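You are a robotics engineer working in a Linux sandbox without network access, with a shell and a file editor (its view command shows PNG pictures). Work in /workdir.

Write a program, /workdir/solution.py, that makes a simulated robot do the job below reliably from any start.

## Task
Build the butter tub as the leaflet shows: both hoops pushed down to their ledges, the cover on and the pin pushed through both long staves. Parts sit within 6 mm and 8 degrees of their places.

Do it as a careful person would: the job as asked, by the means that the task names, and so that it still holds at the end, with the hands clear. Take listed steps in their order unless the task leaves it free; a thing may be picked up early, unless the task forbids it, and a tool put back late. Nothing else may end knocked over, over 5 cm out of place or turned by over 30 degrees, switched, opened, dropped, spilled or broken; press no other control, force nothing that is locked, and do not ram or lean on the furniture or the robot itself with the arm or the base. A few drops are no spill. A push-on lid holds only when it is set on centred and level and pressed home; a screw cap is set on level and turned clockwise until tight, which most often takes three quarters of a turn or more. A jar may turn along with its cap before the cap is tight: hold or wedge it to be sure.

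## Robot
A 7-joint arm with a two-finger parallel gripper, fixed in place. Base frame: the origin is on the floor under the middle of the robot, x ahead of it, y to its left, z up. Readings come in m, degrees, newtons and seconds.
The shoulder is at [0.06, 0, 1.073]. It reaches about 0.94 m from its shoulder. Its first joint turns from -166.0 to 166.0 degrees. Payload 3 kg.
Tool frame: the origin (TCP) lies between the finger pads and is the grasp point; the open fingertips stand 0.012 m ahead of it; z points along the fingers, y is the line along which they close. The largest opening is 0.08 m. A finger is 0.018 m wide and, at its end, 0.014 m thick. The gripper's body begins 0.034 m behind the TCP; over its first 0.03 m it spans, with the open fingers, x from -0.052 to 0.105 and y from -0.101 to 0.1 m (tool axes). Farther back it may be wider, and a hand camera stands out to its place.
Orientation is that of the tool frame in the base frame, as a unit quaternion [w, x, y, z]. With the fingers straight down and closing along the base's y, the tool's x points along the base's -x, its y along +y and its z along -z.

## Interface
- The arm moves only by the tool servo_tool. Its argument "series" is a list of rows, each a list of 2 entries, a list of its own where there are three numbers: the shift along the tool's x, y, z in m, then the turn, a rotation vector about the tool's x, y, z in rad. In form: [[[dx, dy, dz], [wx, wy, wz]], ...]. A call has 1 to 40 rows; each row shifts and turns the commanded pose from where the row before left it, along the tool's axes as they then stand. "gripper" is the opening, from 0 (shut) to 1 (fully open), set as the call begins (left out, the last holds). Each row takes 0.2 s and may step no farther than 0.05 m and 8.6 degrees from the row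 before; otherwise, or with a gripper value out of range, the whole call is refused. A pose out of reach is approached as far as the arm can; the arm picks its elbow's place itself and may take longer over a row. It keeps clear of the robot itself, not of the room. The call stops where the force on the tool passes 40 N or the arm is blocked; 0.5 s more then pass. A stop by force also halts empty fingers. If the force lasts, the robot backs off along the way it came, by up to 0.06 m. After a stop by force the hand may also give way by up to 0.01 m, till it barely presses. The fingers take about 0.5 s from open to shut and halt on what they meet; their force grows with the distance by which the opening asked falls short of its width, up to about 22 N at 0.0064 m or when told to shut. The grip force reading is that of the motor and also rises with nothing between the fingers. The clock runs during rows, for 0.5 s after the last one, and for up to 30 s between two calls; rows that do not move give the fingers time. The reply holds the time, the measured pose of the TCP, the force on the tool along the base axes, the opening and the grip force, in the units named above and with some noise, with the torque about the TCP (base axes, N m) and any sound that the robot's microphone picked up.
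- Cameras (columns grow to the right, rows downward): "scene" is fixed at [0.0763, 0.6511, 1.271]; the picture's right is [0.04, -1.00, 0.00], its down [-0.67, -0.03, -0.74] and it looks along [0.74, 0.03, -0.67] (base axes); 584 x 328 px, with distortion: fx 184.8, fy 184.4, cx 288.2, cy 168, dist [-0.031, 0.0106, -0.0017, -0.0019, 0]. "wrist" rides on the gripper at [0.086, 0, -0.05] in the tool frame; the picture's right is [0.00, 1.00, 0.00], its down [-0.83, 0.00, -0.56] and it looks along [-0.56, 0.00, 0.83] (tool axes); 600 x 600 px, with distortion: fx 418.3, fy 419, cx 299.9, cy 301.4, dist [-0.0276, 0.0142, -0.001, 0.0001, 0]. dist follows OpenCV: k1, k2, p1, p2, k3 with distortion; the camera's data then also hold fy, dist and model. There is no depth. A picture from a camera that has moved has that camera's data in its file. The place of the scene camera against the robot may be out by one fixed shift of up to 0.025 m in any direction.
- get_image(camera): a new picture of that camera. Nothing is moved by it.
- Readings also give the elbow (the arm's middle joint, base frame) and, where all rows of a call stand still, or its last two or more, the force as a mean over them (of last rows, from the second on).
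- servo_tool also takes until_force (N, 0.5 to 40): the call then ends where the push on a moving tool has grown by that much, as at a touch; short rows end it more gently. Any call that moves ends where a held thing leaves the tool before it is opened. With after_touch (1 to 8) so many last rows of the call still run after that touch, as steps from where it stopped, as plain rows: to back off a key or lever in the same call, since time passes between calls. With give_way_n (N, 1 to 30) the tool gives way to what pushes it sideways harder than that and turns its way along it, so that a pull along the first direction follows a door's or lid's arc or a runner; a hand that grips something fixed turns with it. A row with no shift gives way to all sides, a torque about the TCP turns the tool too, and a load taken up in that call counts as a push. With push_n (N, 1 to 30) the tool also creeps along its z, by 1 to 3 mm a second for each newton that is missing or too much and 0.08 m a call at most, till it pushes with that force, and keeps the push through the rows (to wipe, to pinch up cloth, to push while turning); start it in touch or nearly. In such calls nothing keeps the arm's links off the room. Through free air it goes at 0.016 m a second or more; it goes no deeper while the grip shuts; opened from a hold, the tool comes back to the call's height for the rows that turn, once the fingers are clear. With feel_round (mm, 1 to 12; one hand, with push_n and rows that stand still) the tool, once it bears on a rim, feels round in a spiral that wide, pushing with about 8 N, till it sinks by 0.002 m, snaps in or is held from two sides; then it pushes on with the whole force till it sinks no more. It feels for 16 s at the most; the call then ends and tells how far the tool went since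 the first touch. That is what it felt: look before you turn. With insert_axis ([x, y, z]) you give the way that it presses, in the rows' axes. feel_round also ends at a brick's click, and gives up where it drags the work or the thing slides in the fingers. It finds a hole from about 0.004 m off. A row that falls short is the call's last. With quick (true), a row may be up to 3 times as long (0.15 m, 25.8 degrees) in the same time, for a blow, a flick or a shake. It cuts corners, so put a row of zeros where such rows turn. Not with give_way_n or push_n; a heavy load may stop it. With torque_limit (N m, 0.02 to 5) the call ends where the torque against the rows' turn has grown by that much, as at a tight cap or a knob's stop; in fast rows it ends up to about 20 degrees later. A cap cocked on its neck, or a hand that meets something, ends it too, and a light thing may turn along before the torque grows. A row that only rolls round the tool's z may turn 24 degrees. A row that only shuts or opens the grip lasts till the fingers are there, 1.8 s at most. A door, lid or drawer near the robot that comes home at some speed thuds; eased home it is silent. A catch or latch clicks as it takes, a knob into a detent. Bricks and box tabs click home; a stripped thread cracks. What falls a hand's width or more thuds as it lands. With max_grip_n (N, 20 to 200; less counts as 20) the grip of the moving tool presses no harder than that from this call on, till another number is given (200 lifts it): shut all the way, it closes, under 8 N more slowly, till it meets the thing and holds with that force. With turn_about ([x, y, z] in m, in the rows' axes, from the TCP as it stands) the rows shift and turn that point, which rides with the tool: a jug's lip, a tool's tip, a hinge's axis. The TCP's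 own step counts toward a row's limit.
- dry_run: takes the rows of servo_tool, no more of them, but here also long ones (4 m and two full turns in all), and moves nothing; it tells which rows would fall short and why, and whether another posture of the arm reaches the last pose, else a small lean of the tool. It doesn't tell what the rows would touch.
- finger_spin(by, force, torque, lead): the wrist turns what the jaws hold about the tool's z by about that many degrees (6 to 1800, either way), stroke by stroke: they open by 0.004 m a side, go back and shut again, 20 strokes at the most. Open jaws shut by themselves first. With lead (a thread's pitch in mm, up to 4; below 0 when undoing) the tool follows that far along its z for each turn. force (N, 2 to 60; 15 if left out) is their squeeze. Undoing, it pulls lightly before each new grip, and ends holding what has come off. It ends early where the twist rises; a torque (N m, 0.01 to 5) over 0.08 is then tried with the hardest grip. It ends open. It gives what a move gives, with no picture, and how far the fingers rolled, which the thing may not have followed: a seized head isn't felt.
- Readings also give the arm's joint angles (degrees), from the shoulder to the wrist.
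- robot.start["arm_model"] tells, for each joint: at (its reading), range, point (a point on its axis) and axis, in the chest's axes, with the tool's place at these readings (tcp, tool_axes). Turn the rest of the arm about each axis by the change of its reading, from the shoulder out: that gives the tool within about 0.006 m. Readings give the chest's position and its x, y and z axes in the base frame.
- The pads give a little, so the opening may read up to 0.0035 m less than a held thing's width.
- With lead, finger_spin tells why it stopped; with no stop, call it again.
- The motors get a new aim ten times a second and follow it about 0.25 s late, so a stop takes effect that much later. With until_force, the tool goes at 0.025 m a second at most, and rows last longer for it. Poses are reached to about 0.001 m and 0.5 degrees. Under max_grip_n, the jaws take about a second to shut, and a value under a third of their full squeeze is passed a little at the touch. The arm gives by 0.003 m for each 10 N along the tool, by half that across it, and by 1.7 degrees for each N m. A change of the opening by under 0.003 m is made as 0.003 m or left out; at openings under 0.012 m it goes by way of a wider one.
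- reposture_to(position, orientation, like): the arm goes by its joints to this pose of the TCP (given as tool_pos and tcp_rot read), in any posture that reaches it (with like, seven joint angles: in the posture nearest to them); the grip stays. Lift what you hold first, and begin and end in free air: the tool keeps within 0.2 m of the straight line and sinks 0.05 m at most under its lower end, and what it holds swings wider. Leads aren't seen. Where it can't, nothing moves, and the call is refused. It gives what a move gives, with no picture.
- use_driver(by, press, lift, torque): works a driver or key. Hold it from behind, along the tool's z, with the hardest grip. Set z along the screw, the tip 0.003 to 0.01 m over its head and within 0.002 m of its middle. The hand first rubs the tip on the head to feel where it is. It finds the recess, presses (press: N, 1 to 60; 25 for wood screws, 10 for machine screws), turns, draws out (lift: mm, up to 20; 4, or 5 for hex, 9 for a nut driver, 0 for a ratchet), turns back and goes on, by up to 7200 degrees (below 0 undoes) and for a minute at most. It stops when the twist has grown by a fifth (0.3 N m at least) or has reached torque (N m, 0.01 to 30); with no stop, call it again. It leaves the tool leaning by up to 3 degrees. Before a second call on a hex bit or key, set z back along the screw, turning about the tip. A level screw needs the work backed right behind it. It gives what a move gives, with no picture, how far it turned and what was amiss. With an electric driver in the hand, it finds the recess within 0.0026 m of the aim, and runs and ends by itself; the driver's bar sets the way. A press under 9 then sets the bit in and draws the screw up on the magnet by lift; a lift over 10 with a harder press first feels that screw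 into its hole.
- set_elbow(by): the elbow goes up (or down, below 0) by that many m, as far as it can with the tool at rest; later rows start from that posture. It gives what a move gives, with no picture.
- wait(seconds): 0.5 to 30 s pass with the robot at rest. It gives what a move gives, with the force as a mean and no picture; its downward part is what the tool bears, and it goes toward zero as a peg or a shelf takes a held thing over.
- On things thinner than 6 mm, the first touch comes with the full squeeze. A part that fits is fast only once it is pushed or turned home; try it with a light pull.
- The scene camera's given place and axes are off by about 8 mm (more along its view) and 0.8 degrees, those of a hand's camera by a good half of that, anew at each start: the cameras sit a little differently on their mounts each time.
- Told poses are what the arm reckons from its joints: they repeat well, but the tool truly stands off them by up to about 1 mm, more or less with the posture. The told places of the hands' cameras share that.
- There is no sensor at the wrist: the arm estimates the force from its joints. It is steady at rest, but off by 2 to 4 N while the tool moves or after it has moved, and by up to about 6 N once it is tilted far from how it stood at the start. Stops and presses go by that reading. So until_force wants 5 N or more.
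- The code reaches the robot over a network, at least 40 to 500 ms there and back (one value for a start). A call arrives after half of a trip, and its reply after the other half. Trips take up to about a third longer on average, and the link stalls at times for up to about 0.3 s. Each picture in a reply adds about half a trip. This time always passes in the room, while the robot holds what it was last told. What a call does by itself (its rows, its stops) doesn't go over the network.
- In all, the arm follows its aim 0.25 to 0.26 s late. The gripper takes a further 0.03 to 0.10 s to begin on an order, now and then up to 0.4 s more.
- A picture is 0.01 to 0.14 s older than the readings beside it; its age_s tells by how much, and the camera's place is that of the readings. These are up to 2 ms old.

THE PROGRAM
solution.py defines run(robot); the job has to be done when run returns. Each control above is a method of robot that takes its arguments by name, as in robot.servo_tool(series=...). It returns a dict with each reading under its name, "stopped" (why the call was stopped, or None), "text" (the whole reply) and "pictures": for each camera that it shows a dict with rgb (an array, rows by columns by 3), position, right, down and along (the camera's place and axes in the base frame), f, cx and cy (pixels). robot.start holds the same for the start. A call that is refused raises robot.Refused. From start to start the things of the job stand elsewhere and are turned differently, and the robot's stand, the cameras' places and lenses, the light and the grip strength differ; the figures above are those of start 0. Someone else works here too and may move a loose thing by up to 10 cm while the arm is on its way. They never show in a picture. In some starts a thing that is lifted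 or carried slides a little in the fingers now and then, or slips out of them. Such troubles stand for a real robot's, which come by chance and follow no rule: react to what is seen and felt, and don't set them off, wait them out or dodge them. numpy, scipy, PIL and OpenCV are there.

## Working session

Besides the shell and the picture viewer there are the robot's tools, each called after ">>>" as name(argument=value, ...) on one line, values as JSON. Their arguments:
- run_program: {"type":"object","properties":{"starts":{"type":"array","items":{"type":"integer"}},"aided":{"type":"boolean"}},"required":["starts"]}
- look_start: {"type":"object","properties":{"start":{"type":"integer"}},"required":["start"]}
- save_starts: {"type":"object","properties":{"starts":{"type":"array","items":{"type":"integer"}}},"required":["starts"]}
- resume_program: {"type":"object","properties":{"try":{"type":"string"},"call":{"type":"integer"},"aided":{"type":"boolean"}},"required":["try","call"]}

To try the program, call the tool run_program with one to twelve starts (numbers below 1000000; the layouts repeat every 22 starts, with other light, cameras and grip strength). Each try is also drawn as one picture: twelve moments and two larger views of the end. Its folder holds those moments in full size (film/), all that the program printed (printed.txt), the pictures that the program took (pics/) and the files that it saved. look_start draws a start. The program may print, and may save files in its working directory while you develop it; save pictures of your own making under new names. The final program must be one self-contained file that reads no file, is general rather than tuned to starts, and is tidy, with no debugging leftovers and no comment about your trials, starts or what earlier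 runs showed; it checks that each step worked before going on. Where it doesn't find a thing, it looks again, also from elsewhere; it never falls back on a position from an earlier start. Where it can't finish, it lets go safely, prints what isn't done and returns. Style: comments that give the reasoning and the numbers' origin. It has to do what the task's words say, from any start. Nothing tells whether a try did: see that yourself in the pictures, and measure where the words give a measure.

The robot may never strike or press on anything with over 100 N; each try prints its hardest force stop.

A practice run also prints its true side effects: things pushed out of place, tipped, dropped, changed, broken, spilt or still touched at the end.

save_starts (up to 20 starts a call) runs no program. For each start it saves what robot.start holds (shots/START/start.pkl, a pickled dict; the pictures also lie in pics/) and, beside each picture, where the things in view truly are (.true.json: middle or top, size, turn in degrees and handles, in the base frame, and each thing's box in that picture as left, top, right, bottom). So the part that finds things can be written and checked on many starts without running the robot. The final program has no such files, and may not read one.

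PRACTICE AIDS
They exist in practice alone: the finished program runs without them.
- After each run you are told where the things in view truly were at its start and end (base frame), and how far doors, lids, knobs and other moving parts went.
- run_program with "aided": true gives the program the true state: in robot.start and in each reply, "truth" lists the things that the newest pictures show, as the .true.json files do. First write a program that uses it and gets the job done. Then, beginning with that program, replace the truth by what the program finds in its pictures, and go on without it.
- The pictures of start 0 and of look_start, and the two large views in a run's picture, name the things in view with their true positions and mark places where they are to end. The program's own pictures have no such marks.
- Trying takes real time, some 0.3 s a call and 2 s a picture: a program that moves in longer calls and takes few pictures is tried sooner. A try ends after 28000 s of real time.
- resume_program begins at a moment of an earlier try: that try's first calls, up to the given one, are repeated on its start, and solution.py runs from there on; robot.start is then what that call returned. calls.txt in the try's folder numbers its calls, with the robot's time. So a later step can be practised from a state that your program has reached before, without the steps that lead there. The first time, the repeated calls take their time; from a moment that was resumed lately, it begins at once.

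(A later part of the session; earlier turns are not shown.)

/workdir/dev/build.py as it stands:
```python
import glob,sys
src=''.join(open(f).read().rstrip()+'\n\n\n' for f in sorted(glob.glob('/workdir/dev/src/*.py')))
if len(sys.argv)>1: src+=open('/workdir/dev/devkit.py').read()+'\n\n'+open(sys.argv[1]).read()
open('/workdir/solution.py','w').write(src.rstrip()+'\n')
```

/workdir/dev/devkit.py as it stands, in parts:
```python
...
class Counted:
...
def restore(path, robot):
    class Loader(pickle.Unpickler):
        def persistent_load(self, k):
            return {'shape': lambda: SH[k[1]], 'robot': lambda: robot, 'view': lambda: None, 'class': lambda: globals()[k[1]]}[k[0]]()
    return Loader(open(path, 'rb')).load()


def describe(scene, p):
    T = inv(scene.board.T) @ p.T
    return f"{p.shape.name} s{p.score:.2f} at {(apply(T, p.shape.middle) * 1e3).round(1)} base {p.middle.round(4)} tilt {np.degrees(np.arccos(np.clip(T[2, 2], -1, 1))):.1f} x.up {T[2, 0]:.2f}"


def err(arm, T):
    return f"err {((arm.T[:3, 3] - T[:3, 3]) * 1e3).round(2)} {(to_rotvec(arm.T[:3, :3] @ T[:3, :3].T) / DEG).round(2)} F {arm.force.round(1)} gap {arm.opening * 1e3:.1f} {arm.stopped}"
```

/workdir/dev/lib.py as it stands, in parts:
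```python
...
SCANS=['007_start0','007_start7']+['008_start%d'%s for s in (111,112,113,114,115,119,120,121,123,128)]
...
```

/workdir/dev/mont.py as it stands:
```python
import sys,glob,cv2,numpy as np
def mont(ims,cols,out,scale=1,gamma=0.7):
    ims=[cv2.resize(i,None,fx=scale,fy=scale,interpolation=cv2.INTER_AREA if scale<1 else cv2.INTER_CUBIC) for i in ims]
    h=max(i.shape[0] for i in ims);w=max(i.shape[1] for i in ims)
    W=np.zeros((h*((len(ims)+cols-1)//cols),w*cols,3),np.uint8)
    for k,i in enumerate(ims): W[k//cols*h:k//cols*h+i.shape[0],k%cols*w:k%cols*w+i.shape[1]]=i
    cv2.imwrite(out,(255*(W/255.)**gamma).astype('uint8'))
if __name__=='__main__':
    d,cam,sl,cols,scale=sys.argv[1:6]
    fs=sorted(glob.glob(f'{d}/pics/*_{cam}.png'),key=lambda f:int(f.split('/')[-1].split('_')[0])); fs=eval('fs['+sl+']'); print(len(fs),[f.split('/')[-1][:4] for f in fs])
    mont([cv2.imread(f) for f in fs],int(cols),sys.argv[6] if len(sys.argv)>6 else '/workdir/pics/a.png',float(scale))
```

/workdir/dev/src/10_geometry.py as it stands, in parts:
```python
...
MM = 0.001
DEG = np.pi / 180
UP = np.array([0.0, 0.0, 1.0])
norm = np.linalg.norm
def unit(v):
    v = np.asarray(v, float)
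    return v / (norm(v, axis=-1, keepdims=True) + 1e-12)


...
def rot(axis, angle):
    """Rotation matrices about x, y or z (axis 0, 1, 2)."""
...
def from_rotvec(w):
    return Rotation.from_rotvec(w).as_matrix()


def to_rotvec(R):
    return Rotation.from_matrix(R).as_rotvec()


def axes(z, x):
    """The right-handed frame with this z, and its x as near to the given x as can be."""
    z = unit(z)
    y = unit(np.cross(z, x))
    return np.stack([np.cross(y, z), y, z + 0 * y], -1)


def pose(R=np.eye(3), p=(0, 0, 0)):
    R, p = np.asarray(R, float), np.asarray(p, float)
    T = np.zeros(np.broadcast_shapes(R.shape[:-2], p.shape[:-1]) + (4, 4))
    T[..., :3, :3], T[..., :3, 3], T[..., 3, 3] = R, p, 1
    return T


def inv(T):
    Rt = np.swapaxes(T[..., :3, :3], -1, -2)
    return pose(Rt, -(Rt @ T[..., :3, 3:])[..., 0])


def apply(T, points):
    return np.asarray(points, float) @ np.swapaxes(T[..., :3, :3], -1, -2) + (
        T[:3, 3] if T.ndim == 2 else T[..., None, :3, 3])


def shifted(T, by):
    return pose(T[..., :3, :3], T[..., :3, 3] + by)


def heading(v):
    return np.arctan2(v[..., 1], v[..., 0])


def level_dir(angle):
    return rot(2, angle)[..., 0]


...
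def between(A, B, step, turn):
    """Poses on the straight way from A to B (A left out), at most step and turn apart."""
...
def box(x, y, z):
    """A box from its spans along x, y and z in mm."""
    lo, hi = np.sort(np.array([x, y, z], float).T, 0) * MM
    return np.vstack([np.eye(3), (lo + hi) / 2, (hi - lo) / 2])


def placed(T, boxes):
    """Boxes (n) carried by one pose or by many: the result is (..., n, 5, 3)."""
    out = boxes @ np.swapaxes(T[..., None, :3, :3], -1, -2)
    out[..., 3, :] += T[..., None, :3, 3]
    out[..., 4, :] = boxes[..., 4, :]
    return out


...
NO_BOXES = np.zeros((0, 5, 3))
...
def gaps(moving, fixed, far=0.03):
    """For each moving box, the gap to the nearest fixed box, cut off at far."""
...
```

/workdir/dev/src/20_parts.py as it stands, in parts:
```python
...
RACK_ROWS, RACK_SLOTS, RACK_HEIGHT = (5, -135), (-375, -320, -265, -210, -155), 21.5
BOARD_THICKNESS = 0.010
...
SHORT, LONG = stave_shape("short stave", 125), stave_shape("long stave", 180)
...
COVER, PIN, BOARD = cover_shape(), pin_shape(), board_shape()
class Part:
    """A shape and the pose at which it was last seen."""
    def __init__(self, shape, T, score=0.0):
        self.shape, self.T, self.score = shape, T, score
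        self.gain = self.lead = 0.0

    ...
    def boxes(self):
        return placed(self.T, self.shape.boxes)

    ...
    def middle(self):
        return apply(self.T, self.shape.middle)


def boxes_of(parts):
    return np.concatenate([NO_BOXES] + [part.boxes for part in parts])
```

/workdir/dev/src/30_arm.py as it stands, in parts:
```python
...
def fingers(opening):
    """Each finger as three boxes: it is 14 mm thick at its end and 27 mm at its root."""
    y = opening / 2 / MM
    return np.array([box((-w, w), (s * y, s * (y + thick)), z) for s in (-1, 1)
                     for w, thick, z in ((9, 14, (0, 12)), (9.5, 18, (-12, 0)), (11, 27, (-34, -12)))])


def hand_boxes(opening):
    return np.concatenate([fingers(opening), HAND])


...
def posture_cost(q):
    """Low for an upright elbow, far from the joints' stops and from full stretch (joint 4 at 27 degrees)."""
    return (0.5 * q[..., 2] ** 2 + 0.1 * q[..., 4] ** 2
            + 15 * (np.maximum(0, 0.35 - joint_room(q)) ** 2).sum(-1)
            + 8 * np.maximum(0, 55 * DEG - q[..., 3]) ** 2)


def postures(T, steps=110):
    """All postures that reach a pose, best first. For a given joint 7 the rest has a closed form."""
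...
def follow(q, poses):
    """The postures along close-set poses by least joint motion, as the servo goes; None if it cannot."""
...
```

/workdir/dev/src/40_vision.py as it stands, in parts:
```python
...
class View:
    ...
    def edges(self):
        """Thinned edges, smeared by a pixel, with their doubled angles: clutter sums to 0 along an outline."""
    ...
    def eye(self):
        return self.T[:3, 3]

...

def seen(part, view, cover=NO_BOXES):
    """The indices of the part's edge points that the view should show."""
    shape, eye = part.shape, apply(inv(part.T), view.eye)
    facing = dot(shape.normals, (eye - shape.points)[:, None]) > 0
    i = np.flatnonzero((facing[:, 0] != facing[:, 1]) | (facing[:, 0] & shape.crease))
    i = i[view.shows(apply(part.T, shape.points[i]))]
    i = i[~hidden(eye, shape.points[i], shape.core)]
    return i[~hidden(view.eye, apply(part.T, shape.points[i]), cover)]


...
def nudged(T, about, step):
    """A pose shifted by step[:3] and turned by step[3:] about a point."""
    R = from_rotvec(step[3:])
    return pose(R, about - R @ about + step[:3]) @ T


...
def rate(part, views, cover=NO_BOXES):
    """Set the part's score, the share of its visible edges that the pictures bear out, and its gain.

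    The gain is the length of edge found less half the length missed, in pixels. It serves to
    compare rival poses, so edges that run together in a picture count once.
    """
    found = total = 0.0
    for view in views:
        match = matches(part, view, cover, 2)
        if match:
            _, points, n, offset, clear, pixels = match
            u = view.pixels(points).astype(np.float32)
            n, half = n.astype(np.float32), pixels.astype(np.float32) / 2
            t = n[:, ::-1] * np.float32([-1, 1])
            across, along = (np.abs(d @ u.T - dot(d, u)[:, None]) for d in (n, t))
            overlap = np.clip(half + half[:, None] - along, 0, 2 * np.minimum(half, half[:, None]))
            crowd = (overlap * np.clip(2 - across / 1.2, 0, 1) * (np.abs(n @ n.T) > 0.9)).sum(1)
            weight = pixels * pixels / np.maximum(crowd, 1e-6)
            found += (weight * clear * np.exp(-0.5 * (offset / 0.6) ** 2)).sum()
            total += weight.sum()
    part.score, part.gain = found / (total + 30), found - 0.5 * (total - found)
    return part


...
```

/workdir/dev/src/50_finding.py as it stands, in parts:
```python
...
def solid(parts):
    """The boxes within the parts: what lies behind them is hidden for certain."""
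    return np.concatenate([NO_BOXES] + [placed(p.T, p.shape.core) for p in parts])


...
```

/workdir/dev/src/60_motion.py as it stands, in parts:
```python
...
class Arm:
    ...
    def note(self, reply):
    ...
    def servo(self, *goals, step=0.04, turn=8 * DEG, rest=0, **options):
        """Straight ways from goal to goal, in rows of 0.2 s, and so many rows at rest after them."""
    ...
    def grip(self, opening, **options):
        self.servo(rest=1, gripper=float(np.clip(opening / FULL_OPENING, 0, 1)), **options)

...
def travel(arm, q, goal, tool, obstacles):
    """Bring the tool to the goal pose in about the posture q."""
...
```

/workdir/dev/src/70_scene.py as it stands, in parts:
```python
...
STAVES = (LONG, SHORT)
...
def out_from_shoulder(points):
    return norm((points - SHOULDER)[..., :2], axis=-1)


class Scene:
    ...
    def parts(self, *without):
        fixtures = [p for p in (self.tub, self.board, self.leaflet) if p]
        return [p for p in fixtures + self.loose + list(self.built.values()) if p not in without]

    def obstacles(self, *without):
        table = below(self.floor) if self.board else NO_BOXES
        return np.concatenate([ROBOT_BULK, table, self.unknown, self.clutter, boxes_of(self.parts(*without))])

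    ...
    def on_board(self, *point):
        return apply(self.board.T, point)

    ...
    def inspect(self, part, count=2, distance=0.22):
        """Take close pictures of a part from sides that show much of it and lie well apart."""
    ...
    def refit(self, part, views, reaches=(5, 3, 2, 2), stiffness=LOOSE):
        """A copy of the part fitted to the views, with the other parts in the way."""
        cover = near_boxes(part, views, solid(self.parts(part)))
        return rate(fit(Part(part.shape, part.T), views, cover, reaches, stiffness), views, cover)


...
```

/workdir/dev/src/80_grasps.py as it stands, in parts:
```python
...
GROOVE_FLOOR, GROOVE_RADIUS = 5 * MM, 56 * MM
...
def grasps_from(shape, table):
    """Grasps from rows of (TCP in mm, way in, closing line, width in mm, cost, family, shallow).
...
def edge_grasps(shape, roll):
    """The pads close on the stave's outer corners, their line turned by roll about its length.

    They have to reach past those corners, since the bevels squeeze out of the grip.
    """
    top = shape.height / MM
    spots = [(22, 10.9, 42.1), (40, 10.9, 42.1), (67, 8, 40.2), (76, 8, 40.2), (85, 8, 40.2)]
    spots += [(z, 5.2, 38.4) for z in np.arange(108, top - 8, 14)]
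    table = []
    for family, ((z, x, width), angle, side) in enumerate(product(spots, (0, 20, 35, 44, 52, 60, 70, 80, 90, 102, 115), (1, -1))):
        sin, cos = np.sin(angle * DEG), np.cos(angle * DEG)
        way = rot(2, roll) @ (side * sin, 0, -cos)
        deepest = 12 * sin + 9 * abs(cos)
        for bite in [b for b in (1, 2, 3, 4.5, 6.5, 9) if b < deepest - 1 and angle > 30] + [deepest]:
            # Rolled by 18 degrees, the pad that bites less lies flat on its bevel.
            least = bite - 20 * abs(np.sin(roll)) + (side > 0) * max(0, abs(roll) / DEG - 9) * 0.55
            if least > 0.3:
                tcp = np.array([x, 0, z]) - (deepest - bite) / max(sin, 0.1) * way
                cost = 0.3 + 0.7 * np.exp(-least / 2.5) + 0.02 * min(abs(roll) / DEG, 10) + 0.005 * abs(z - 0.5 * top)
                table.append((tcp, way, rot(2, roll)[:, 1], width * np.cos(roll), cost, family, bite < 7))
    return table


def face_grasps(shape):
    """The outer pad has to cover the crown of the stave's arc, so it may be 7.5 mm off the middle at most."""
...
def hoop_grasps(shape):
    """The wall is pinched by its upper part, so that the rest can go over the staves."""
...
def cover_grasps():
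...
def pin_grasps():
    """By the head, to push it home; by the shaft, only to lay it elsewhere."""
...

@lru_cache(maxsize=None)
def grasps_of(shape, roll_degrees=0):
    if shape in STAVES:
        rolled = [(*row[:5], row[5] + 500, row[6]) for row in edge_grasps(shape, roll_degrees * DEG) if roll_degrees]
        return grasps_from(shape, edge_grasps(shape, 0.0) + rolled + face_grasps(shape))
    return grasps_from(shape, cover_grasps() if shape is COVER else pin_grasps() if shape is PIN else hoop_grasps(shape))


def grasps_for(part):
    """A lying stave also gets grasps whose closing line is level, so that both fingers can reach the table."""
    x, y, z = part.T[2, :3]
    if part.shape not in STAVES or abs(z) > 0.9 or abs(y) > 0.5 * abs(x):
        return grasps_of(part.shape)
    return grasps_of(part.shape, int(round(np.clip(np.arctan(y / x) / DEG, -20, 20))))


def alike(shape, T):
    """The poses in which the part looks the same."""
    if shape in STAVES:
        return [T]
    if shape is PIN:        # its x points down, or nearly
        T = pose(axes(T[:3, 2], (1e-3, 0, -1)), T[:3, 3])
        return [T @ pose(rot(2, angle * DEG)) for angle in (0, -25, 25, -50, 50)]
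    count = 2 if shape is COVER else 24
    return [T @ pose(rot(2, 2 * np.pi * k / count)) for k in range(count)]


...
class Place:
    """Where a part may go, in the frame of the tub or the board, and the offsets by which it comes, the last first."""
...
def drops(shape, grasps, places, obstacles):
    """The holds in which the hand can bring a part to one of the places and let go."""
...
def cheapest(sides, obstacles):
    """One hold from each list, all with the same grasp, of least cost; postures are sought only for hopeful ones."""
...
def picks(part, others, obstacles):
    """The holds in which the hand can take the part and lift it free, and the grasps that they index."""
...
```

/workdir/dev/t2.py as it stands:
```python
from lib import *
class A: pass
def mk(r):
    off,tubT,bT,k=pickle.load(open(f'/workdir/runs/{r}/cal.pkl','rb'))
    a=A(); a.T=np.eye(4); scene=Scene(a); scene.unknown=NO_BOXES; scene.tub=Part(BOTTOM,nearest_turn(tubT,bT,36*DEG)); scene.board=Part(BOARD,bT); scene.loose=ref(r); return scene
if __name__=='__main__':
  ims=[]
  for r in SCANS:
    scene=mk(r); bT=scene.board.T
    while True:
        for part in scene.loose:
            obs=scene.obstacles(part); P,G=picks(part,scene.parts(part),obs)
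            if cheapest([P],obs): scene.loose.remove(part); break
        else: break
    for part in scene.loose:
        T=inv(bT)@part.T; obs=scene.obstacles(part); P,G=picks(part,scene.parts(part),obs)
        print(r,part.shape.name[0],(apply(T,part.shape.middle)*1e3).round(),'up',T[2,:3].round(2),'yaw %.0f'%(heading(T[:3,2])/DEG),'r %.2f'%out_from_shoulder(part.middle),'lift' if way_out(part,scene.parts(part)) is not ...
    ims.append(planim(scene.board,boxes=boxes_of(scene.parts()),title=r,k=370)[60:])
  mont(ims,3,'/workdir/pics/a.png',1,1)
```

View /workdir/pics/a.png

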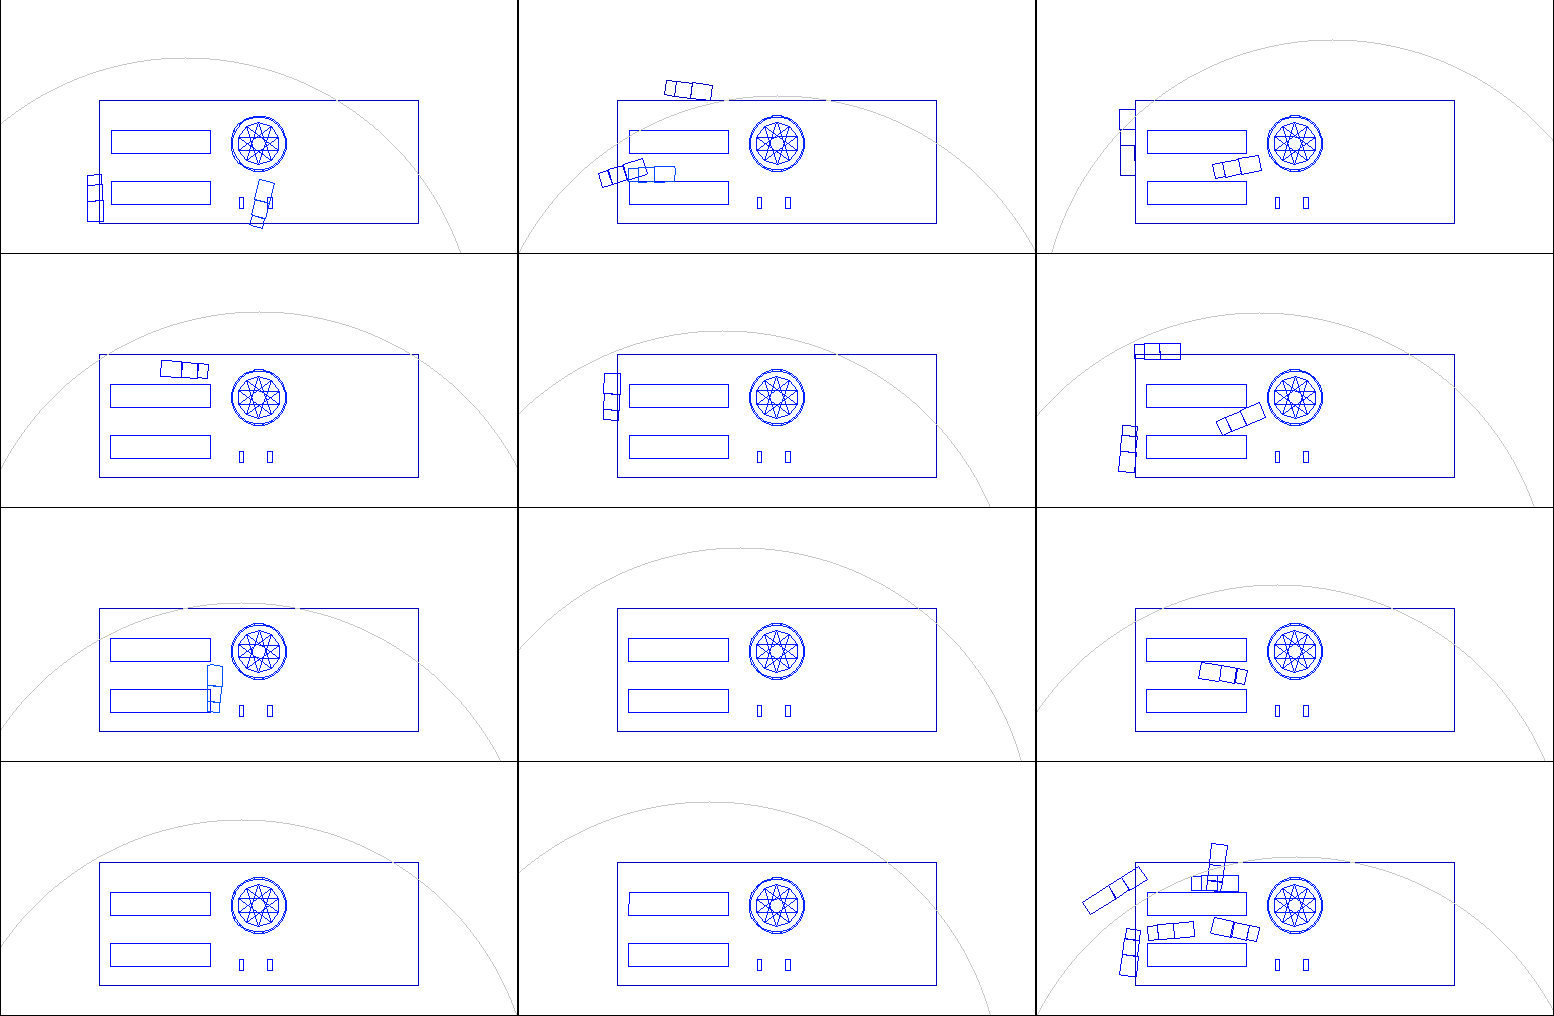

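```bash
cd /workdir/dev; cat > ex/e4.py <<'EOF'
def run(robot):
    robot = Counted(robot, 88)
    scene = restore('/workdir/runs/010_start113/cp_88.pkl', robot); scene.views = []
    scene.clutter = NO_BOXES
    arm = scene.arm; arm.aim = np.eye(4); arm.note(robot.start)
    Bd = scene.board.T[:3, :3]
    def drag(part, z, opening, move, turn, mode, lean=0):
        views = scene.inspect(part)
        new = scene.refit(part, views, (8, 5, 3, 2, 2)); print('----', z, opening, move, turn, mode, describe(scene, new)); part.T = new.T
        P = apply(part.T, (0, 0, z * MM))
        best = None
        for s in (1, -1):
            zz = part.T[:3, 0] if opening else -UP
            R = axes(zz, s * np.cross(part.T[:3, 2], zz))
            T = pose(R, P - 0.012 * zz + (0.003 * UP if not opening else 0))
            q = postures(shifted(T, 0.05 * UP))
            if len(q) and (best is None or posture_cost(q[0]) < best[0]): best = posture_cost(q[0]), q[0], T
        _, q, T = best
        arm.grip(opening)
        travel(arm, q, shifted(T, 0.05 * UP), hand_boxes(opening), scene.obstacles())
        arm.servo(shifted(T, 0.012 * UP)); arm.servo(shifted(T, -0.01 * UP), step=0.004, until_force=6); print('touch', err(arm, T)[:70])
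        A = arm.T
        M = nudged(np.eye(4), A[:3, 3], np.r_[Bd @ np.array(move) * MM, 0, 0, turn * DEG])
        if mode == 'pos':
            A = shifted(A, -0.002 * UP); arm.servo(A)
            arm.servo(M @ A, step=0.005, turn=3 * DEG)
        else:
            arm.servo(rest=3, push_n=mode)
            arm.servo(M @ arm.T, step=0.004, turn=3 * DEG, push_n=mode)
        print('dragged', err(arm, M @ A))
        arm.aim = arm.T
        arm.servo(shifted(arm.T, 0.05 * UP))
        old = part.T; part.T = M @ old
        views = scene.inspect(part)
        cands = [scene.refit(Part(part.shape, G), views, (12, 8, 5, 3, 2, 2)) for G in (part.T, old, shifted(old, M[:3, 3] * 0 + Bd @ np.array(move) * MM))]
        scene.loose.remove(part)
        cands = [scene.refit(Part(part.shape, G), views, (12, 8, 5, 3, 2, 2)) for G in list(between(old, part.T, 0.005, 4 * DEG)) + [old]]
        new = max(cands, key=lambda p: p.gain); scene.loose.append(part)
        print('result', new.score, 'moved', (Bd.T @ (apply(new.T, (0, 0, z * MM)) - P) * 1e3).round(1), 'turned', (heading(new.T[:3, 2]) - heading(old[:3, 2])) / DEG, describe(scene, new))
        part.T = new.T
    part = min(scene.loose, key=lambda p: norm(p.middle - scene.on_board(0.128, -0.126, 0.006)))
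    drag(part, 80, 0, (50, 0, 0), 0, 'pos')
    drag(part, 80, 0, (0, 20, 0), 30, 'pos')
    drag(part, 82, 0.035, (0, -20, 0), -30, 'pos')
    drag(part, 60, 0, (30, 0, 0), 0, 6)
    part = min(scene.loose, key=lambda p: norm(p.middle - scene.on_board(-0.446, 0.002, 0)))
    drag(part, 70, 0, (-35, 0, 0), 0, 6)
EOF
python3 build.py ex/e4.py
```

```text
(no output)
```

>>> resume_program(try="010_start113", call=88, aided=true)

```text
start 113: the program ran to its end; ended at 206 s after 98 calls; force stops 1, the hardest at 40 N; side effects: none; picture: runs/014_start113/film.png
truly, at the start (base frame, m): long stave middle [0.12, 0.554, 0.728], turned -74.0 degrees; short stave middle [0.595, 0.145, 0.736], turned 82.0 degrees; short stave middle [0.556, 0.49, 0.736], turned -47.0 degrees; short stave middle [0.513, 0.538, 0.792], turned -118.0 degrees; short stave middle [0.318, 0.474, 0.755], turned 45.0 degrees; long stave middle [0.235, 0.499, 0.756], turned 88.0 degrees; short stave middle [0.357, 0.427, 0.754], turned -139.0 degrees; short stave middle [0.508, 0.397, 0.792], turned -92.0 degrees; short stave middle [0.421, 0.641, 0.736], turned -131.0 degrees; short stave middle [0.28, 0.642, 0.73], turned -35.0 degrees; light hoop middle [0.735, 0.219, 0.738], turned -45.0 degrees; dark hoop middle [0.736, -0.011, 0.738], turned 34.0 degrees; tub cover middle [0.931, 0.09, 0.746], turned 139.0 degrees; locking pin middle [0.471, 0.222, 0.747], turned -45.0 degrees; stave board middle [0.559, 0.29, 0.736], turned -45.0 degrees; tub bottom middle [0.594, 0.325, 0.744], turned -45.0 degrees
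truly, at the end (base frame, m): long stave middle [0.12, 0.554, 0.728], turned -74.0 degrees; short stave middle [0.654, 0.115, 0.736], turned 111.0 degrees; short stave middle [0.556, 0.49, 0.736], turned -47.0 degrees; short stave middle [0.513, 0.538, 0.792], turned -118.0 degrees; short stave middle [0.318, 0.474, 0.755], turned 45.0 degrees; long stave middle [0.235, 0.499, 0.756], turned 89.0 degrees; short stave middle [0.357, 0.427, 0.753], turned -127.0 degrees; short stave middle [0.508, 0.397, 0.792], turned -92.0 degrees; short stave middle [0.421, 0.641, 0.736], turned -131.0 degrees; short stave middle [0.265, 0.662, 0.726], turned -3.0 degrees; light hoop middle [0.739, 0.223, 0.738], turned -46.0 degrees; dark hoop middle [0.736, -0.011, 0.738], turned 34.0 degrees; tub cover middle [0.931, 0.09, 0.746], turned 139.0 degrees; locking pin middle [0.471, 0.222, 0.747], turned -45.0 degrees
---- 80 0 (50, 0, 0) 0 pos short stave s0.91 at [ 128.2 -127.1    5.9] base [0.5949 0.1461 0.7354] tilt 94.0 x.up -0.99
touch err [-0.29  0.18 -0.72] [ 0.05 -0.15  0.2 ] F [0.  0.  2.8] gap 0.0 st
dragged err [1.11 0.32 1.7 ] [ 0.15 -0.21  0.  ] F [-3.3  1.7  9.6] gap 0.0 None
result 0.7905266457269728 moved [49.8  1.6  0.1] turned 0.21281907355339438 short stave s0.79 at [ 178.9 -125.7    5.9] base [0.6318 0.1112 0.7354] tilt 93.8 x.up -1.00
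---- 80 0 (0, 20, 0) 30 pos short stave s0.93 at [ 179.  -125.9    6.5] base [0.6317 0.1111 0.736 ] tilt 94.0 x.up -0.99
touch err [ 0.62  0.28 -1.39] [-0.05 -0.1   0.25] F [-0.5  0.2  1.1] gap 0.0
dragged err [ 0.67 -1.16  2.1 ] [ 0.11  0.09 -0.22] F [-1.4 -2.2  8.3] gap 0.0 None
result 0.7441460443461968 moved [ 0.4 19.9 -0.4] turned 29.842776366441562 short stave s0.74 at [ 170.1 -106.5    6.1] base [0.6391 0.1311 0.7356] tilt 94.1 x.up -1.00
---- 82 0.035 (0, -20, 0) -30 pos short stave s0.92 at [ 169.8 -106.3    6.6] base [0.639  0.1314 0.736 ] tilt 94.1 x.up -1.00
touch err [-0.09 -0.15  0.72] [ 0.13 -0.16  0.2 ] F [-0.2 -0.3  1.4] gap 34.
dragged err [12.93 12.16  1.8 ] [-0.07 -0.06 25.04] F [0.6 0.8 0.7] gap 34.9 stopped in row 3: the force on the tool passed its limit at 40 N (the readings are from after the stop); the commanded pose is now the measured one
result 0.8377547548074299 moved [ 0.6 -0.3 -0. ] turned -3.6760469727398912 short stave s0.84 at [ 171.7 -106.3    6.5] base [0.6404 0.1301 0.736 ] tilt 94.1 x.up -0.99
---- 60 0 (30, 0, 0) 0 6 short stave s0.80 at [ 171.7 -106.3    6.8] base [0.6404 0.1301 0.7362] tilt 94.3 x.up -1.00
touch err [ 0.87 -0.22 -1.88] [ 0.03  0.11 -0.05] F [ 0.4 -0.7  0.4] gap 0.0
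dragged err [-0.44  0.39 -0.4 ] [ 0.02 -0.36  0.22] F [-0.6  2.9  4.4] gap 0.0 None
result 0.8658455537921319 moved [20.5 -0.5 -0.2] turned 1.7171937300578448 short stave s0.87 at [ 191.3 -107.     6.6] base [0.6538 0.1157 0.7361] tilt 94.2 x.up -0.99
---- 70 0 (-35, 0, 0) 0 6 short stave s0.87 at [-445.8    2.2   -0.2] base [0.2799 0.643  0.7294] tilt 93.9 x.up -0.95
touch err [-0.42  0.2   0.53] [-0.21  0.09  0.05] F [0.7 0.1 2.1] gap 0.0 st
dragged err [ 1.57 -0.02 -5.4 ] [ 0.27 -0.24  0.  ] F [ 2.7 -2.2  6.3] gap 0.0 None
result 0.9147800634222144 moved [-22.9   3.   -2.7] turned 1.6182219792971015 short stave s0.91 at [-470.6    5.3   -3.2] base [0.2645 0.6627 0.7263] tilt 93.9 x.up -0.99
```

```bash
cd /workdir; cat runs/014*/printed.txt | head -12
```

```text
---- 80 0 (50, 0, 0) 0 pos short stave s0.91 at [ 128.2 -127.1    5.9] base [0.5949 0.1461 0.7354] tilt 94.0 x.up -0.99
touch err [-0.29  0.18 -0.72] [ 0.05 -0.15  0.2 ] F [0.  0.  2.8] gap 0.0 st
dragged err [1.11 0.32 1.7 ] [ 0.15 -0.21  0.  ] F [-3.3  1.7  9.6] gap 0.0 None
result 0.7905266457269728 moved [49.8  1.6  0.1] turned 0.21281907355339438 short stave s0.79 at [ 178.9 -125.7    5.9] base [0.6318 0.1112 0.7354] tilt 93.8 x.up -1.00
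---- 80 0 (0, 20, 0) 30 pos short stave s0.93 at [ 179.  -125.9    6.5] base [0.6317 0.1111 0.736 ] tilt 94.0 x.up -0.99
touch err [ 0.62  0.28 -1.39] [-0.05 -0.1   0.25] F [-0.5  0.2  1.1] gap 0.0
dragged err [ 0.67 -1.16  2.1 ] [ 0.11  0.09 -0.22] F [-1.4 -2.2  8.3] gap 0.0 None
result 0.7441460443461968 moved [ 0.4 19.9 -0.4] turned 29.842776366441562 short stave s0.74 at [ 170.1 -106.5    6.1] base [0.6391 0.1311 0.7356] tilt 94.1 x.up -1.00
---- 82 0.035 (0, -20, 0) -30 pos short stave s0.92 at [ 169.8 -106.3    6.6] base [0.639  0.1314 0.736 ] tilt 94.1 x.up -1.00
touch err [-0.09 -0.15  0.72] [ 0.13 -0.16  0.2 ] F [-0.2 -0.3  1.4] gap 34.
dragged err [12.93 12.16  1.8 ] [-0.07 -0.06 25.04] F [0.6 0.8 0.7] gap 34.9 stopped in row 3: the force on the tool passed its limit at 40 N (the readings are from after the stop); the commanded pose is now the measured one
result 0.8377547548074299 moved [ 0.6 -0.3 -0. ] turned -3.6760469727398912 short stave s0.84 at [ 171.7 -106.3    6.5] base [0.6404 0.1301 0.736 ] tilt 94.1 x.up -0.99
```

```bash
cd /workdir; python3 dev/mont.py runs/014_start113 wrist 8:14 3 0.6; grep -n "" runs/014_start113/calls.txt | sed -n 124,146p
```

```text
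6 ['151_', '154_', '158_', '169_', '172_', '176_']
124:124 132.4 s get_image
125:125 134.6 s reposture_to
126:126 135.3 s servo_tool
127:127 135.4 s get_image
128:128 137.3 s servo_tool
129:129 138.0 s servo_tool
130:130 138.1 s get_image
131:131 139.9 s servo_tool
132:132 140.6 s servo_tool
133:133 140.7 s get_image
134:134 141.7 s servo_tool
135:135 144.9 s reposture_to
136:136 145.6 s servo_tool
137:137 147.2 s servo_tool
138:138 148.0 s servo_tool
139:139 149.1 s servo_tool
140:140 150.1 s servo_tool
141:141 151.3 s servo_tool
142:142 152.1 s servo_tool
143:143 152.1 s get_image
144:144 154.7 s servo_tool
145:145 155.5 s servo_tool
146:146 155.5 s get_image
```

View /workdir/pics/a.png

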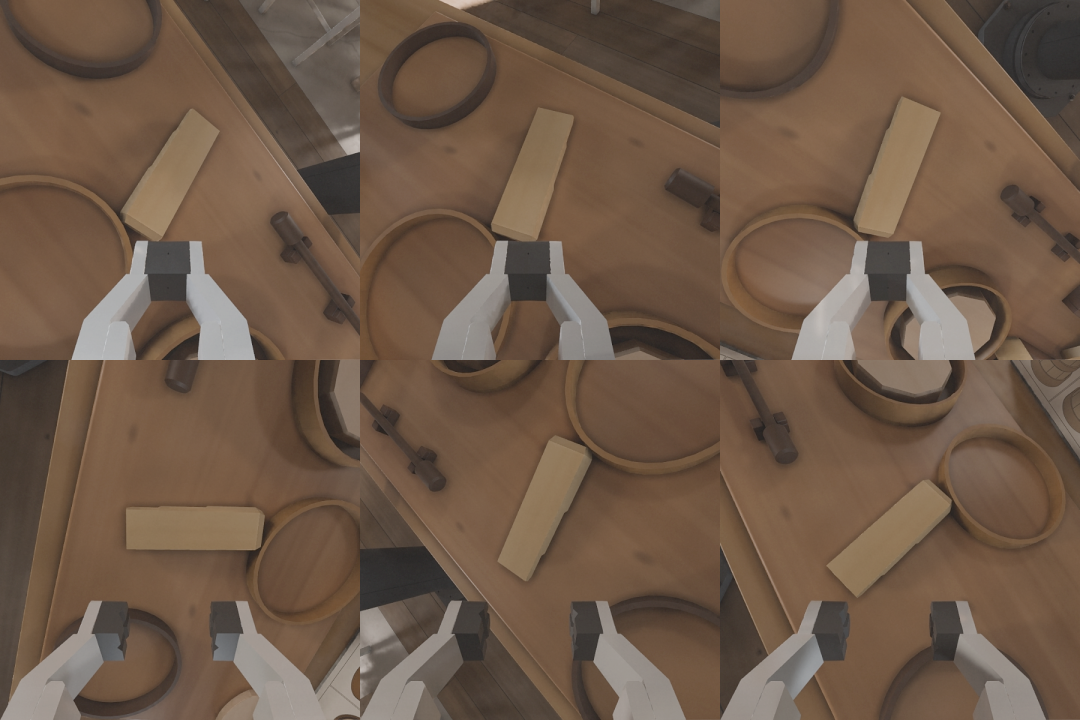

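```bash
cd /workdir/dev; python3 - <<'EOF'
s=open('src/80_grasps.py').read()
a=s.index("        deepest = 12 * sin + 9 * abs(cos)\n        for bite in [b for")
b=s.index("    return table\n\n\ndef face_grasps")
s=s[:a]+'''        deepest = 12 * sin + 9 * abs(cos)
        # One pad bites more than the middle and one less. Rolled by about 18 degrees,
        # the one on the inner face's side of the corner may lie flat on its bevel.
        lever = 20 * abs(np.sin(roll))
        spare = min(lever, (x - 2) * (side > 0 and abs(roll) > 11.5 * DEG) - lever)
        for least in [b for b in (1, 2, 3, 4.5, 6.5, 9) if b < deepest + spare - 1 and angle > 30] + [deepest + spare]:
            if least > 0.9:
                tcp = np.array([x, 0, z]) - (deepest + spare - least) / max(sin, 0.1) * way
                cost = 0.3 + 0.8 * np.exp(-least / 2.5) + 0.025 * min(abs(roll) / DEG, 10) + 0.005 * abs(z - 0.5 * top)
                table.append((tcp, way, rot(2, roll)[:, 1], width * np.cos(roll), cost, family, least < 6))
'''+s[b:]
a=s.index("@lru_cache"); b=s.index("def alike")
s=s[:a]+'''@lru_cache(maxsize=None)
def grasps_of(shape, rolls=()):
    if shape in STAVES:
        table = edge_grasps(shape, 0.0) + face_grasps(shape)
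        for k, roll in enumerate(rolls, 1):
            table += [(*row[:5], row[5] + 2000 * k, row[6]) for row in edge_grasps(shape, roll * DEG)]
        return grasps_from(shape, table)
    return grasps_from(shape, cover_grasps() if shape is COVER else pin_grasps() if shape is PIN else hoop_grasps(shape))


def grasps_for(part):
    """A lying stave also gets grasps with a more level closing line, so that both fingers can get low."""
    x, y, z = part.T[2, :3]
    if part.shape not in STAVES or abs(z) > 0.9 or abs(y) > abs(x):
        return grasps_of(part.shape)
    level = int(round(np.clip(np.arctan(y / x) / DEG, -20, 20)))
    return grasps_of(part.shape, tuple(roll for roll in (level, level - np.sign(level) * 4, level - np.sign(level) * 8)
                                       if roll * level > 0 and (roll == level or abs(roll) > 3)))


'''+s[b:]
open('src/80_grasps.py','w').write(s)
s=open('src/40_vision.py').read()
s=s.replace("    part.score, part.gain = found / (total + 30), found - 0.5 * (total - found)\n","    part.score, part.gain, part.shown = found / (total + 30), found - 0.5 * (total - found), total\n")
s=s.replace("""and its gain.

    The gain is""","""and its gain.

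    Shown is the length of those edges. The gain is""").replace("\n\n\n\n\ndef seen","\n\n\ndef seen")
open('src/40_vision.py','w').write(s)
s=open('src/20_parts.py').read()
s=s.replace("self.gain = self.lead = 0.0","self.gain = self.lead = self.shown = 0.0")
open('src/20_parts.py','w').write(s)
EOF
cat > src/82_places.py <<'EOF'
# ------------------------------------------------------------------ places, and sliding what cannot be gripped

BOARD_AREA = np.array([(-430, -215), (430, 115)]) * MM
TABLE_AREA = np.array([(-570, -232), (560, 260)]) * MM      # what there is of the table round the board


def within(points, area, margin=0.0):
    return ((points[..., :2] > area[0] + margin) & (points[..., :2] < area[1] - margin)).all(-1)


def groove_place(scene, k):
    """The k-th of ten places round the tub. The stave comes from outside, where its bevels have room."""
    turn, clear = k * 36 * DEG, 0.029 * UP      # 6 mm over the rim
    local = pose(rot(2, turn)) @ pose(p=(GROOVE_RADIUS, 0, GROOVE_FLOOR))
    return Place(scene.tub, local, [clear, clear + 0.02 * level_dir(turn)], name=k)


def finished_tub(scene):
    """The boxes of all ten staves in their places."""
    return boxes_of([Part(SHORT if k % 5 else LONG, groove_place(scene, k).T) for k in range(10)])


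def is_free(place, part, scene, margin):
    """Whether the loose parts leave room for this part in the place and on its way in."""
    others = np.concatenate([scene.clutter, boxes_of([p for p in scene.loose if p is not part])])
    poses = shifted(place.T, np.array([np.zeros(3)] + place.entry))
    return gaps(placed(poses, part.shape.boxes), others).min() > margin


def slot_places(scene, part):
    """The free slots of the racks: a stave stands in one while the hand takes a new grip."""
    places = [Place(scene.board, pose(rot(2, turn), (x * MM, y * MM, 0)) @ pose(p=(-7 * MM, 0, 0)), [0.035 * UP], 1.0)
              for x, y, turn in product(RACK_SLOTS, RACK_ROWS, (0, np.pi))]
    places = [place for place in places if is_free(place, part, scene, 7 * MM)]
    lying = [p.middle for p in scene.loose if p is not part and p.shape in STAVES and p.T[2, 2] < 0.9]
    for place in places:        # a stave that stands is in the way of those that lie near
        place.cost += sum(0.15 * np.exp(-norm((middle - place.T[:3, 3])[:2]) / 0.08) for middle in lying)
    return places


def resting(shape, flat_down=True):
    """The pose of a part that lies on the plane z = 0 with its middle over the origin and its length along x."""
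    if shape is PIN:                            # on its head and its tip
        R, support = rot(1, 88 * DEG), (9.9, 0, 145)
    elif shape in STAVES and flat_down:
        R, support = axes((1, 0, 0), UP), (0, 0, 0)
    elif shape in STAVES:                       # on its thickest step and its top
        R, support = rot(1, 90 * DEG + np.arctan(6 * MM / (shape.height - 0.057))), (14, 0, 52)
    else:
        R, support = np.eye(3), (0, 0, 0)
    return pose(R, -np.r_[(R @ shape.middle)[:2], (R @ support)[2] * MM])


def lying_places(scene, part, avoid=()):
    """Roomy places to lay a part on the board, in good reach, clear of the tub and far from the points to avoid."""
    shape, board = part.shape, scene.board
    x, y = np.meshgrid(np.arange(-0.41, 0.42, 0.025), np.arange(-0.2, 0.11, 0.025))
    spots = np.c_[x.ravel(), y.ravel(), 0 * x.ravel()]
    spots = spots[norm(spots - apply(inv(board.T), scene.tub.T[:3, 3]), axis=1) > 0.15]
    others = np.concatenate([scene.clutter, board.boxes[1:], boxes_of(scene.parts(part, board)), finished_tub(scene)])
    base = 2 * np.abs(out_from_shoulder(apply(board.T, spots)) - 0.55)
    for point in avoid:
        base += np.exp(-norm((apply(board.T, spots) - point)[:, :2], axis=1) / 0.08)
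    places = []
    turns = np.arange(1 if hasattr(shape, "radius") else 12) * 30 * DEG
    for flat_down, turn in product((True, False)[:1 + (shape in STAVES)], turns):
        local = pose(rot(2, turn), spots) @ resting(shape, flat_down)
        room = gaps(placed(board.T @ local, shape.boxes), others, 0.045).min(1)
        on_board = within(apply(local, shape.points[::5]), BOARD_AREA, -6 * MM).all(1)
        cost = np.where(on_board & (room > 7 * MM), base + 20 * (0.045 - room), np.inf)
        for _ in range(2):
            k = cost.argmin()
            if cost[k] < np.inf:
                places.append(Place(board, local[k], [0.05 * UP], 2 + cost[k]))
                cost[norm(spots - spots[k], axis=1) < 0.08] = np.inf
    return sorted(places, key=lambda place: place.cost)


def slides(scene, part):
    """Level motions that bring a lying part to where the fingers have room beside it, the shortest first.

    Each is the motion, the pose in which the part should come to lie, and whether it sinks on the way.
    """
    shape, board = part.shape, scene.board
    lie = resting(shape, part.T[2, 0] > 0)
    length = 0 if shape is COVER else 2
    yaw = heading(board.T[:3, :3].T @ part.T[:3, length])
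    steps = np.array([np.zeros(3)] + [d * MM * level_dir(a) for d in (12, 24, 38, 55, 80, 115, 160, 220)
                                      for a in np.r_[np.arange(16) * np.pi / 8, yaw, yaw + np.pi]])
    turns = np.array([0, -10, 10, -22, 22, -38, 38, -60, 60]) * DEG
    steps, turns = np.repeat(steps, len(turns), 0), np.tile(turns, len(steps))
    spots = apply(inv(board.T), part.middle) * [1, 1, 0] + steps
    ends = pose(rot(2, yaw + turns), spots) @ lie
    rim = apply(ends, shape.points[::5])
    # It has to end with its middle well on the board, or wholly on the table.
    on_board = within(spots, BOARD_AREA, 0.024) & (part.middle[2] > board.T[2, 3] + 2 * MM)
    on_table = ~within(rim, BOARD_AREA, -2 * MM).any(1) & within(rim, TABLE_AREA).all(1)
    ends = board.T @ shifted(ends, -BOARD_THICKNESS * on_table[:, None] * UP)
    others = scene.parts(part)
    standing = np.concatenate([scene.clutter, boxes_of([p for p in others if p is not board]), board.boxes[1:]])
    live = np.flatnonzero(on_board | on_table)
    live = live[gaps(placed(ends[live], shape.boxes), standing).min(1) > MM]

    def motions(share):
        R = rot(2, share * turns[live])
        return pose(R, part.middle - R @ part.middle + share * steps[live] @ board.T[:3, :3].T)

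    fixed = np.concatenate([solid(others), scene.tub.boxes])
    least = min(gaps(placed(part.T, shape.core), fixed).min() - 0.7 * MM, MM)
    for share in (0.1, 0.2, 0.35, 0.5, 0.65, 0.8, 1):
        live = live[gaps(placed(motions(share) @ part.T, shape.core), fixed).min(1) > least]
    # The room for the fingers beside the best few places along its length.
    sides = np.array([box((x - 11, x + 11), (side * 24, side * 45), (3, 40))
                      for x in np.linspace(-0.7, 0.7, 5) * shape.size / MM for side in (-1, 1)])
    frames = board.T @ pose(rot(2, yaw + turns[live]), spots[live] - BOARD_THICKNESS * on_table[live, None] * UP)
    room = gaps(placed(frames, sides), np.concatenate([standing, board.boxes[:1] + [[0] * 3] * 5]), 0.02)
    room = np.sort(room.reshape(len(live), 5, 2).min(2), 1)[:, -3:]
    cost = (norm(steps[live], axis=1) / 0.1 + np.abs(turns[live]) / (50 * DEG) + (room < 2 * MM).sum(1) * 0.5
            + 6 * np.maximum(0, out_from_shoulder(frames[:, :3, 3]) - 0.68))
    moves = motions(1)
    return [(moves[k], ends[live[k]], abs(apply(ends[live[k]], shape.middle)[2] - part.middle[2]) > 2 * MM)
            for k in np.argsort(cost) if room[k, -1] > 2 * MM]


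def finger_path(scene, part, motion):
    """A posture over the part and the tool's poses by which the shut fingertips press on it and slide it; or None."""
    shape = part.shape
    if shape in STAVES and part.T[2, 0] > 0:
        points = [(14, 0, 30), (11, 0, 75), (8, 0, shape.height / MM - 17)]
    elif shape in STAVES:                       # between the two places on which it rests
        points = [(0, 0, z) for z in np.linspace(66, shape.height / MM - 22, 3)]
    else:
        points = [(x, 0, 32) for x in (-22, 0, 22)] if shape is COVER else [(0, 0, z) for z in (40, 90, 158)]
    points = apply(part.T, np.array(points) * MM) + (shape is PIN) * np.outer((5, 5, 9.9), UP) * MM
    length = part.T[:3, 0 if shape is COVER else 2]
    turn = to_rotvec(motion[:3, :3])[2]
    # Pressed where it moves the most, the part turns with the fingers.
    order = np.argsort(-norm(apply(motion, points) - points, axis=1)) if abs(turn) > DEG else (1, 0, 2)
    tool, obstacles = hand_boxes(0.0), scene.obstacles(part)
    for lean, point, across in product((0, 18, -18, 32, -32), points[list(order)], (0, 90)):
        for closing in (rot(2, (across + flip) * DEG) @ unit(length * [1, 1, 0]) for flip in (0, 180)):
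            way = from_rotvec(lean * DEG * closing) @ -UP
            side = np.cross(closing, way)
            start = pose(axes(way, side), point - 0.012 * way + 9 * MM * np.sign(np.round(side[2], 3)) * side)
            R = rot(2, np.linspace(0, turn, 9))
            moved = np.linspace(part.middle, apply(motion, part.middle), 9)
            path = pose(R, moved - R @ part.middle) @ start
            above = shifted(start, 0.04 * UP)
            route_poses = np.concatenate([between(above, start, 0.02, 1), path, [shifted(path[-1], 0.04 * UP)]])
            if gaps(placed(route_poses, tool), obstacles).min() > 1.5 * MM:
                for q in postures(above)[::9][:3]:
                    if follow(q, route_poses) is not None:
                        return q, path
    return None
EOF
sed -i 's/board.boxes\[:1\] + \[\[0\] \* 3\] \* 5/board.boxes[:1]/' src/82_places.py
cat > t.py <<'EOF'
from t2 import *
def plan_for(scene,part,places,T=None):
    ghost=Part(part.shape,part.T if T is None else T); obs=scene.obstacles(part)
    P,G=picks(ghost,scene.parts(part),obs)
    return cheapest([P,drops(part.shape,G,places,obs)] if places else [P],obs) if P else None
for r in SCANS:
    scene=mk(r); bT=scene.board.T
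    def d(T): T=inv(bT)@T; return f"{(apply(T,SHORT.middle)*1e3).round()} up {T[2,:3].round(2)} yaw {heading(T[:3,2])/DEG:.0f}"
    places=lambda part:slot_places(scene,part)+([groove_place(scene,k) for k in (0,5)] if part.shape is LONG else [])
    while scene.loose:
        t=time.time(); done=False
        for part in sorted(scene.loose,key=lambda p:-p.middle[2]):
            if plan_for(scene,part,places(part)): scene.loose.remove(part); done=True; break
        if done: continue
        for part in scene.loose:
            if not plan_for(scene,part,None): continue
            for n,pl in enumerate(lying_places(scene,part)):
                if plan_for(scene,part,[pl]) and plan_for(scene,part,places(part),pl.T):
                    print(r,'lay',part.shape.name[0],d(part.T),'->',d(pl.T),n,'%.1fs'%(time.time()-t)); part.T=pl.T; done=True; break
            if done: break
        if done: continue
        for part in scene.loose:
            S=slides(scene,part)
            for n,(M,E,sink) in enumerate(S[:60]):
                if plan_for(scene,part,None,E) and finger_path(scene,part,M):
                    print(r,'slide',part.shape.name[0],d(part.T),'->',d(E),sink,n,len(S),'%.1fs'%(time.time()-t)); part.T=E; done=True; break
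            if done: break
        if not done:
            for part in scene.loose: print(r,'STUCK',d(part.T),len(slides(scene,part)),bool(plan_for(scene,part,None)))
            break
EOF
python3 t.py
```

```text
007_start0 slide s [   6. -164.   16.] up [ 0.81 -0.59  0.  ] yaw -105 -> [  -3. -172.    7.] up [ 1. -0. -0.] yaw -95 True 0 131 0.3s
007_start7 slide s [-417.  -80.    6.] up [-0.99 -0.08 -0.07] yaw -163 -> [-497.  -80.   -4.] up [-1.    0.   -0.09] yaw -163 True 0 27 1.6s
007_start7 lay s [-497.  -80.   -4.] up [-1.    0.   -0.09] yaw -163 -> [ 265. -175.    6.] up [-1.   -0.   -0.09] yaw 0 4 0.5s
007_start7 slide s [-259.   78.    6.] up [-1.    0.07 -0.07] yaw -164 -> [-259.   90.    6.] up [-1.    0.   -0.09] yaw -174 False 0 84 2.0s
007_start7 lay s [-259.   90.    6.] up [-1.    0.   -0.09] yaw -174 -> [ 265. -175.    6.] up [-1.   -0.   -0.09] yaw 0 4 0.4s
007_start7 slide s [-339.  -85.   20.] up [0.81 0.58 0.09] yaw -178 -> [-374.  -70.    7.] up [ 1. -0.  0.] yaw -178 True 0 15 0.5s
007_start7 STUCK [-239.  144.   -3.] up [ 1.    0.04 -0.  ] yaw 174 244 False
008_start111 slide l [-452.   30.   -4.] up [-1.    0.05 -0.05] yaw -90 -> [-479.    3.   -4.] up [-1.   -0.   -0.05] yaw -90 False 0 121 0.4s
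008_start111 slide s [-156.  -64.    6.] up [-1.    0.05 -0.07] yaw -169 -> [-132.  -64.    6.] up [-1.    0.   -0.09] yaw -179 False 0 48 0.2s
008_start111 lay s [-132.  -64.    6.] up [-1.    0.   -0.09] yaw -179 -> [365. -25.   6.] up [-1.   -0.   -0.09] yaw -0 12 1.1s
008_start112 lay s [-362.  102.    6.] up [-0.99 -0.07 -0.13] yaw 89 -> [215. -50.   6.] up [-1.   -0.   -0.09] yaw -0 12 0.7s
008_start112 slide s [-202.   75.    6.] up [-0.99  0.1  -0.07] yaw -3 -> [-197.   86.    6.] up [-1.   -0.   -0.09] yaw -3 False 0 173 0.3s
008_start113 slide s [-446.    2.   -1.] up [-0.94  0.32 -0.07] yaw -92 -> [-481.  -12.   -4.] up [-1.   -0.   -0.09] yaw -92 True 0 161 3.2s
008_start114 slide s [-146.  -59.    6.] up [-0.99 -0.08 -0.07] yaw -157 -> [-134.  -59.    6.] up [-1.   -0.   -0.09] yaw -179 False 0 40 3.9s
008_start114 lay s [-134.  -59.    6.] up [-1.   -0.   -0.09] yaw -179 -> [ 240. -125.    6.] up [-1.    0.   -0.09] yaw -0 12 1.2s
008_start114 slide s [-450. -139.   -1.] up [-0.96 -0.27 -0.07] yaw 85 -> [-485. -154.   -4.] up [-1.   -0.   -0.09] yaw 85 True 0 127 3.4s
008_start115 lay l [-502.    1.   -4.] up [-1.   -0.05 -0.05] yaw 138 -> [ 188. -175.    6.] up [-1.   -0.   -0.05] yaw -0 2 0.4s
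008_start115 lay s [-322.  102.    6.] up [-1.    0.06 -0.08] yaw 153 -> [ 165. -150.    6.] up [-1.   -0.   -0.09] yaw -0 12 0.4s
008_start119 lay s [-419.   58.    6.] up [-0.99 -0.08 -0.07] yaw -100 -> [ 340. -175.    6.] up [-1.   -0.   -0.09] yaw 0 4 0.8s
008_start119 lay s [-410.  -45.    6.] up [-0.99 -0.07 -0.07] yaw -29 -> [ 340. -175.    6.] up [-1.   -0.   -0.09] yaw 0 4 0.6s
008_start120 slide s [-195.  -60.    6.] up [-1.   -0.06 -0.07] yaw -9 -> [-140.  -60.    6.] up [-1.   -0.   -0.09] yaw -9 False 0 13 0.4s
008_start121 lay s [-136.  -53.    7.] up [-0.99  0.08 -0.07] yaw -153 -> [165. -50.   6.] up [-1.    0.   -0.09] yaw 60 5 0.9s
008_start121 lay s [-436.  127.    5.] up [ 0.99  0.01 -0.13] yaw 118 -> [165. -50.   7.] up [ 1. -0. -0.] yaw 60 0 0.2s
008_start123 slide s [-324.   74.   10.] up [-0.99 -0.11  0.06] yaw -162 -> [-320.   85.    6.] up [-1.    0.   -0.09] yaw -162 True 0 156 2.2s
008_start128 lay s [-337.   96.    7.] up [1. 0. 0.] yaw 177 -> [ 140. -125.    7.] up [ 1. -0. -0.] yaw 60 0 0.6s
008_start128 lay s [-506.  -36.   -3.] up [1.   0.01 0.  ] yaw -166 -> [ 140. -125.    7.] up [ 1. -0. -0.] yaw 60 0 0.6s
008_start128 slide s [-216.   60.   18.] up [1.   0.07 0.07] yaw -179 -> [-103.  173.   -3.] up [1. 0. 0.] yaw -141 True 4 9 0.6s
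008_start128 slide l [-464.   55.    4.] up [ 1.   -0.03 -0.06] yaw -148 -> [-478.   66.   -3.] up [1. 0. 0.] yaw -110 True 5 134 0.4s
008_start128 slide s [-335.  -69.    7.] up [ 1. -0.  0.] yaw -175 -> [-373.  -72.    7.] up [ 1. -0.  0.] yaw -175 False 0 14 0.3s
008_start128 slide s [-162.  -66.    7.] up [-1.    0.07 -0.07] yaw -12 -> [-126.  -81.    6.] up [-1.   -0.   -0.09] yaw -12 False 0 56 0.4s
```

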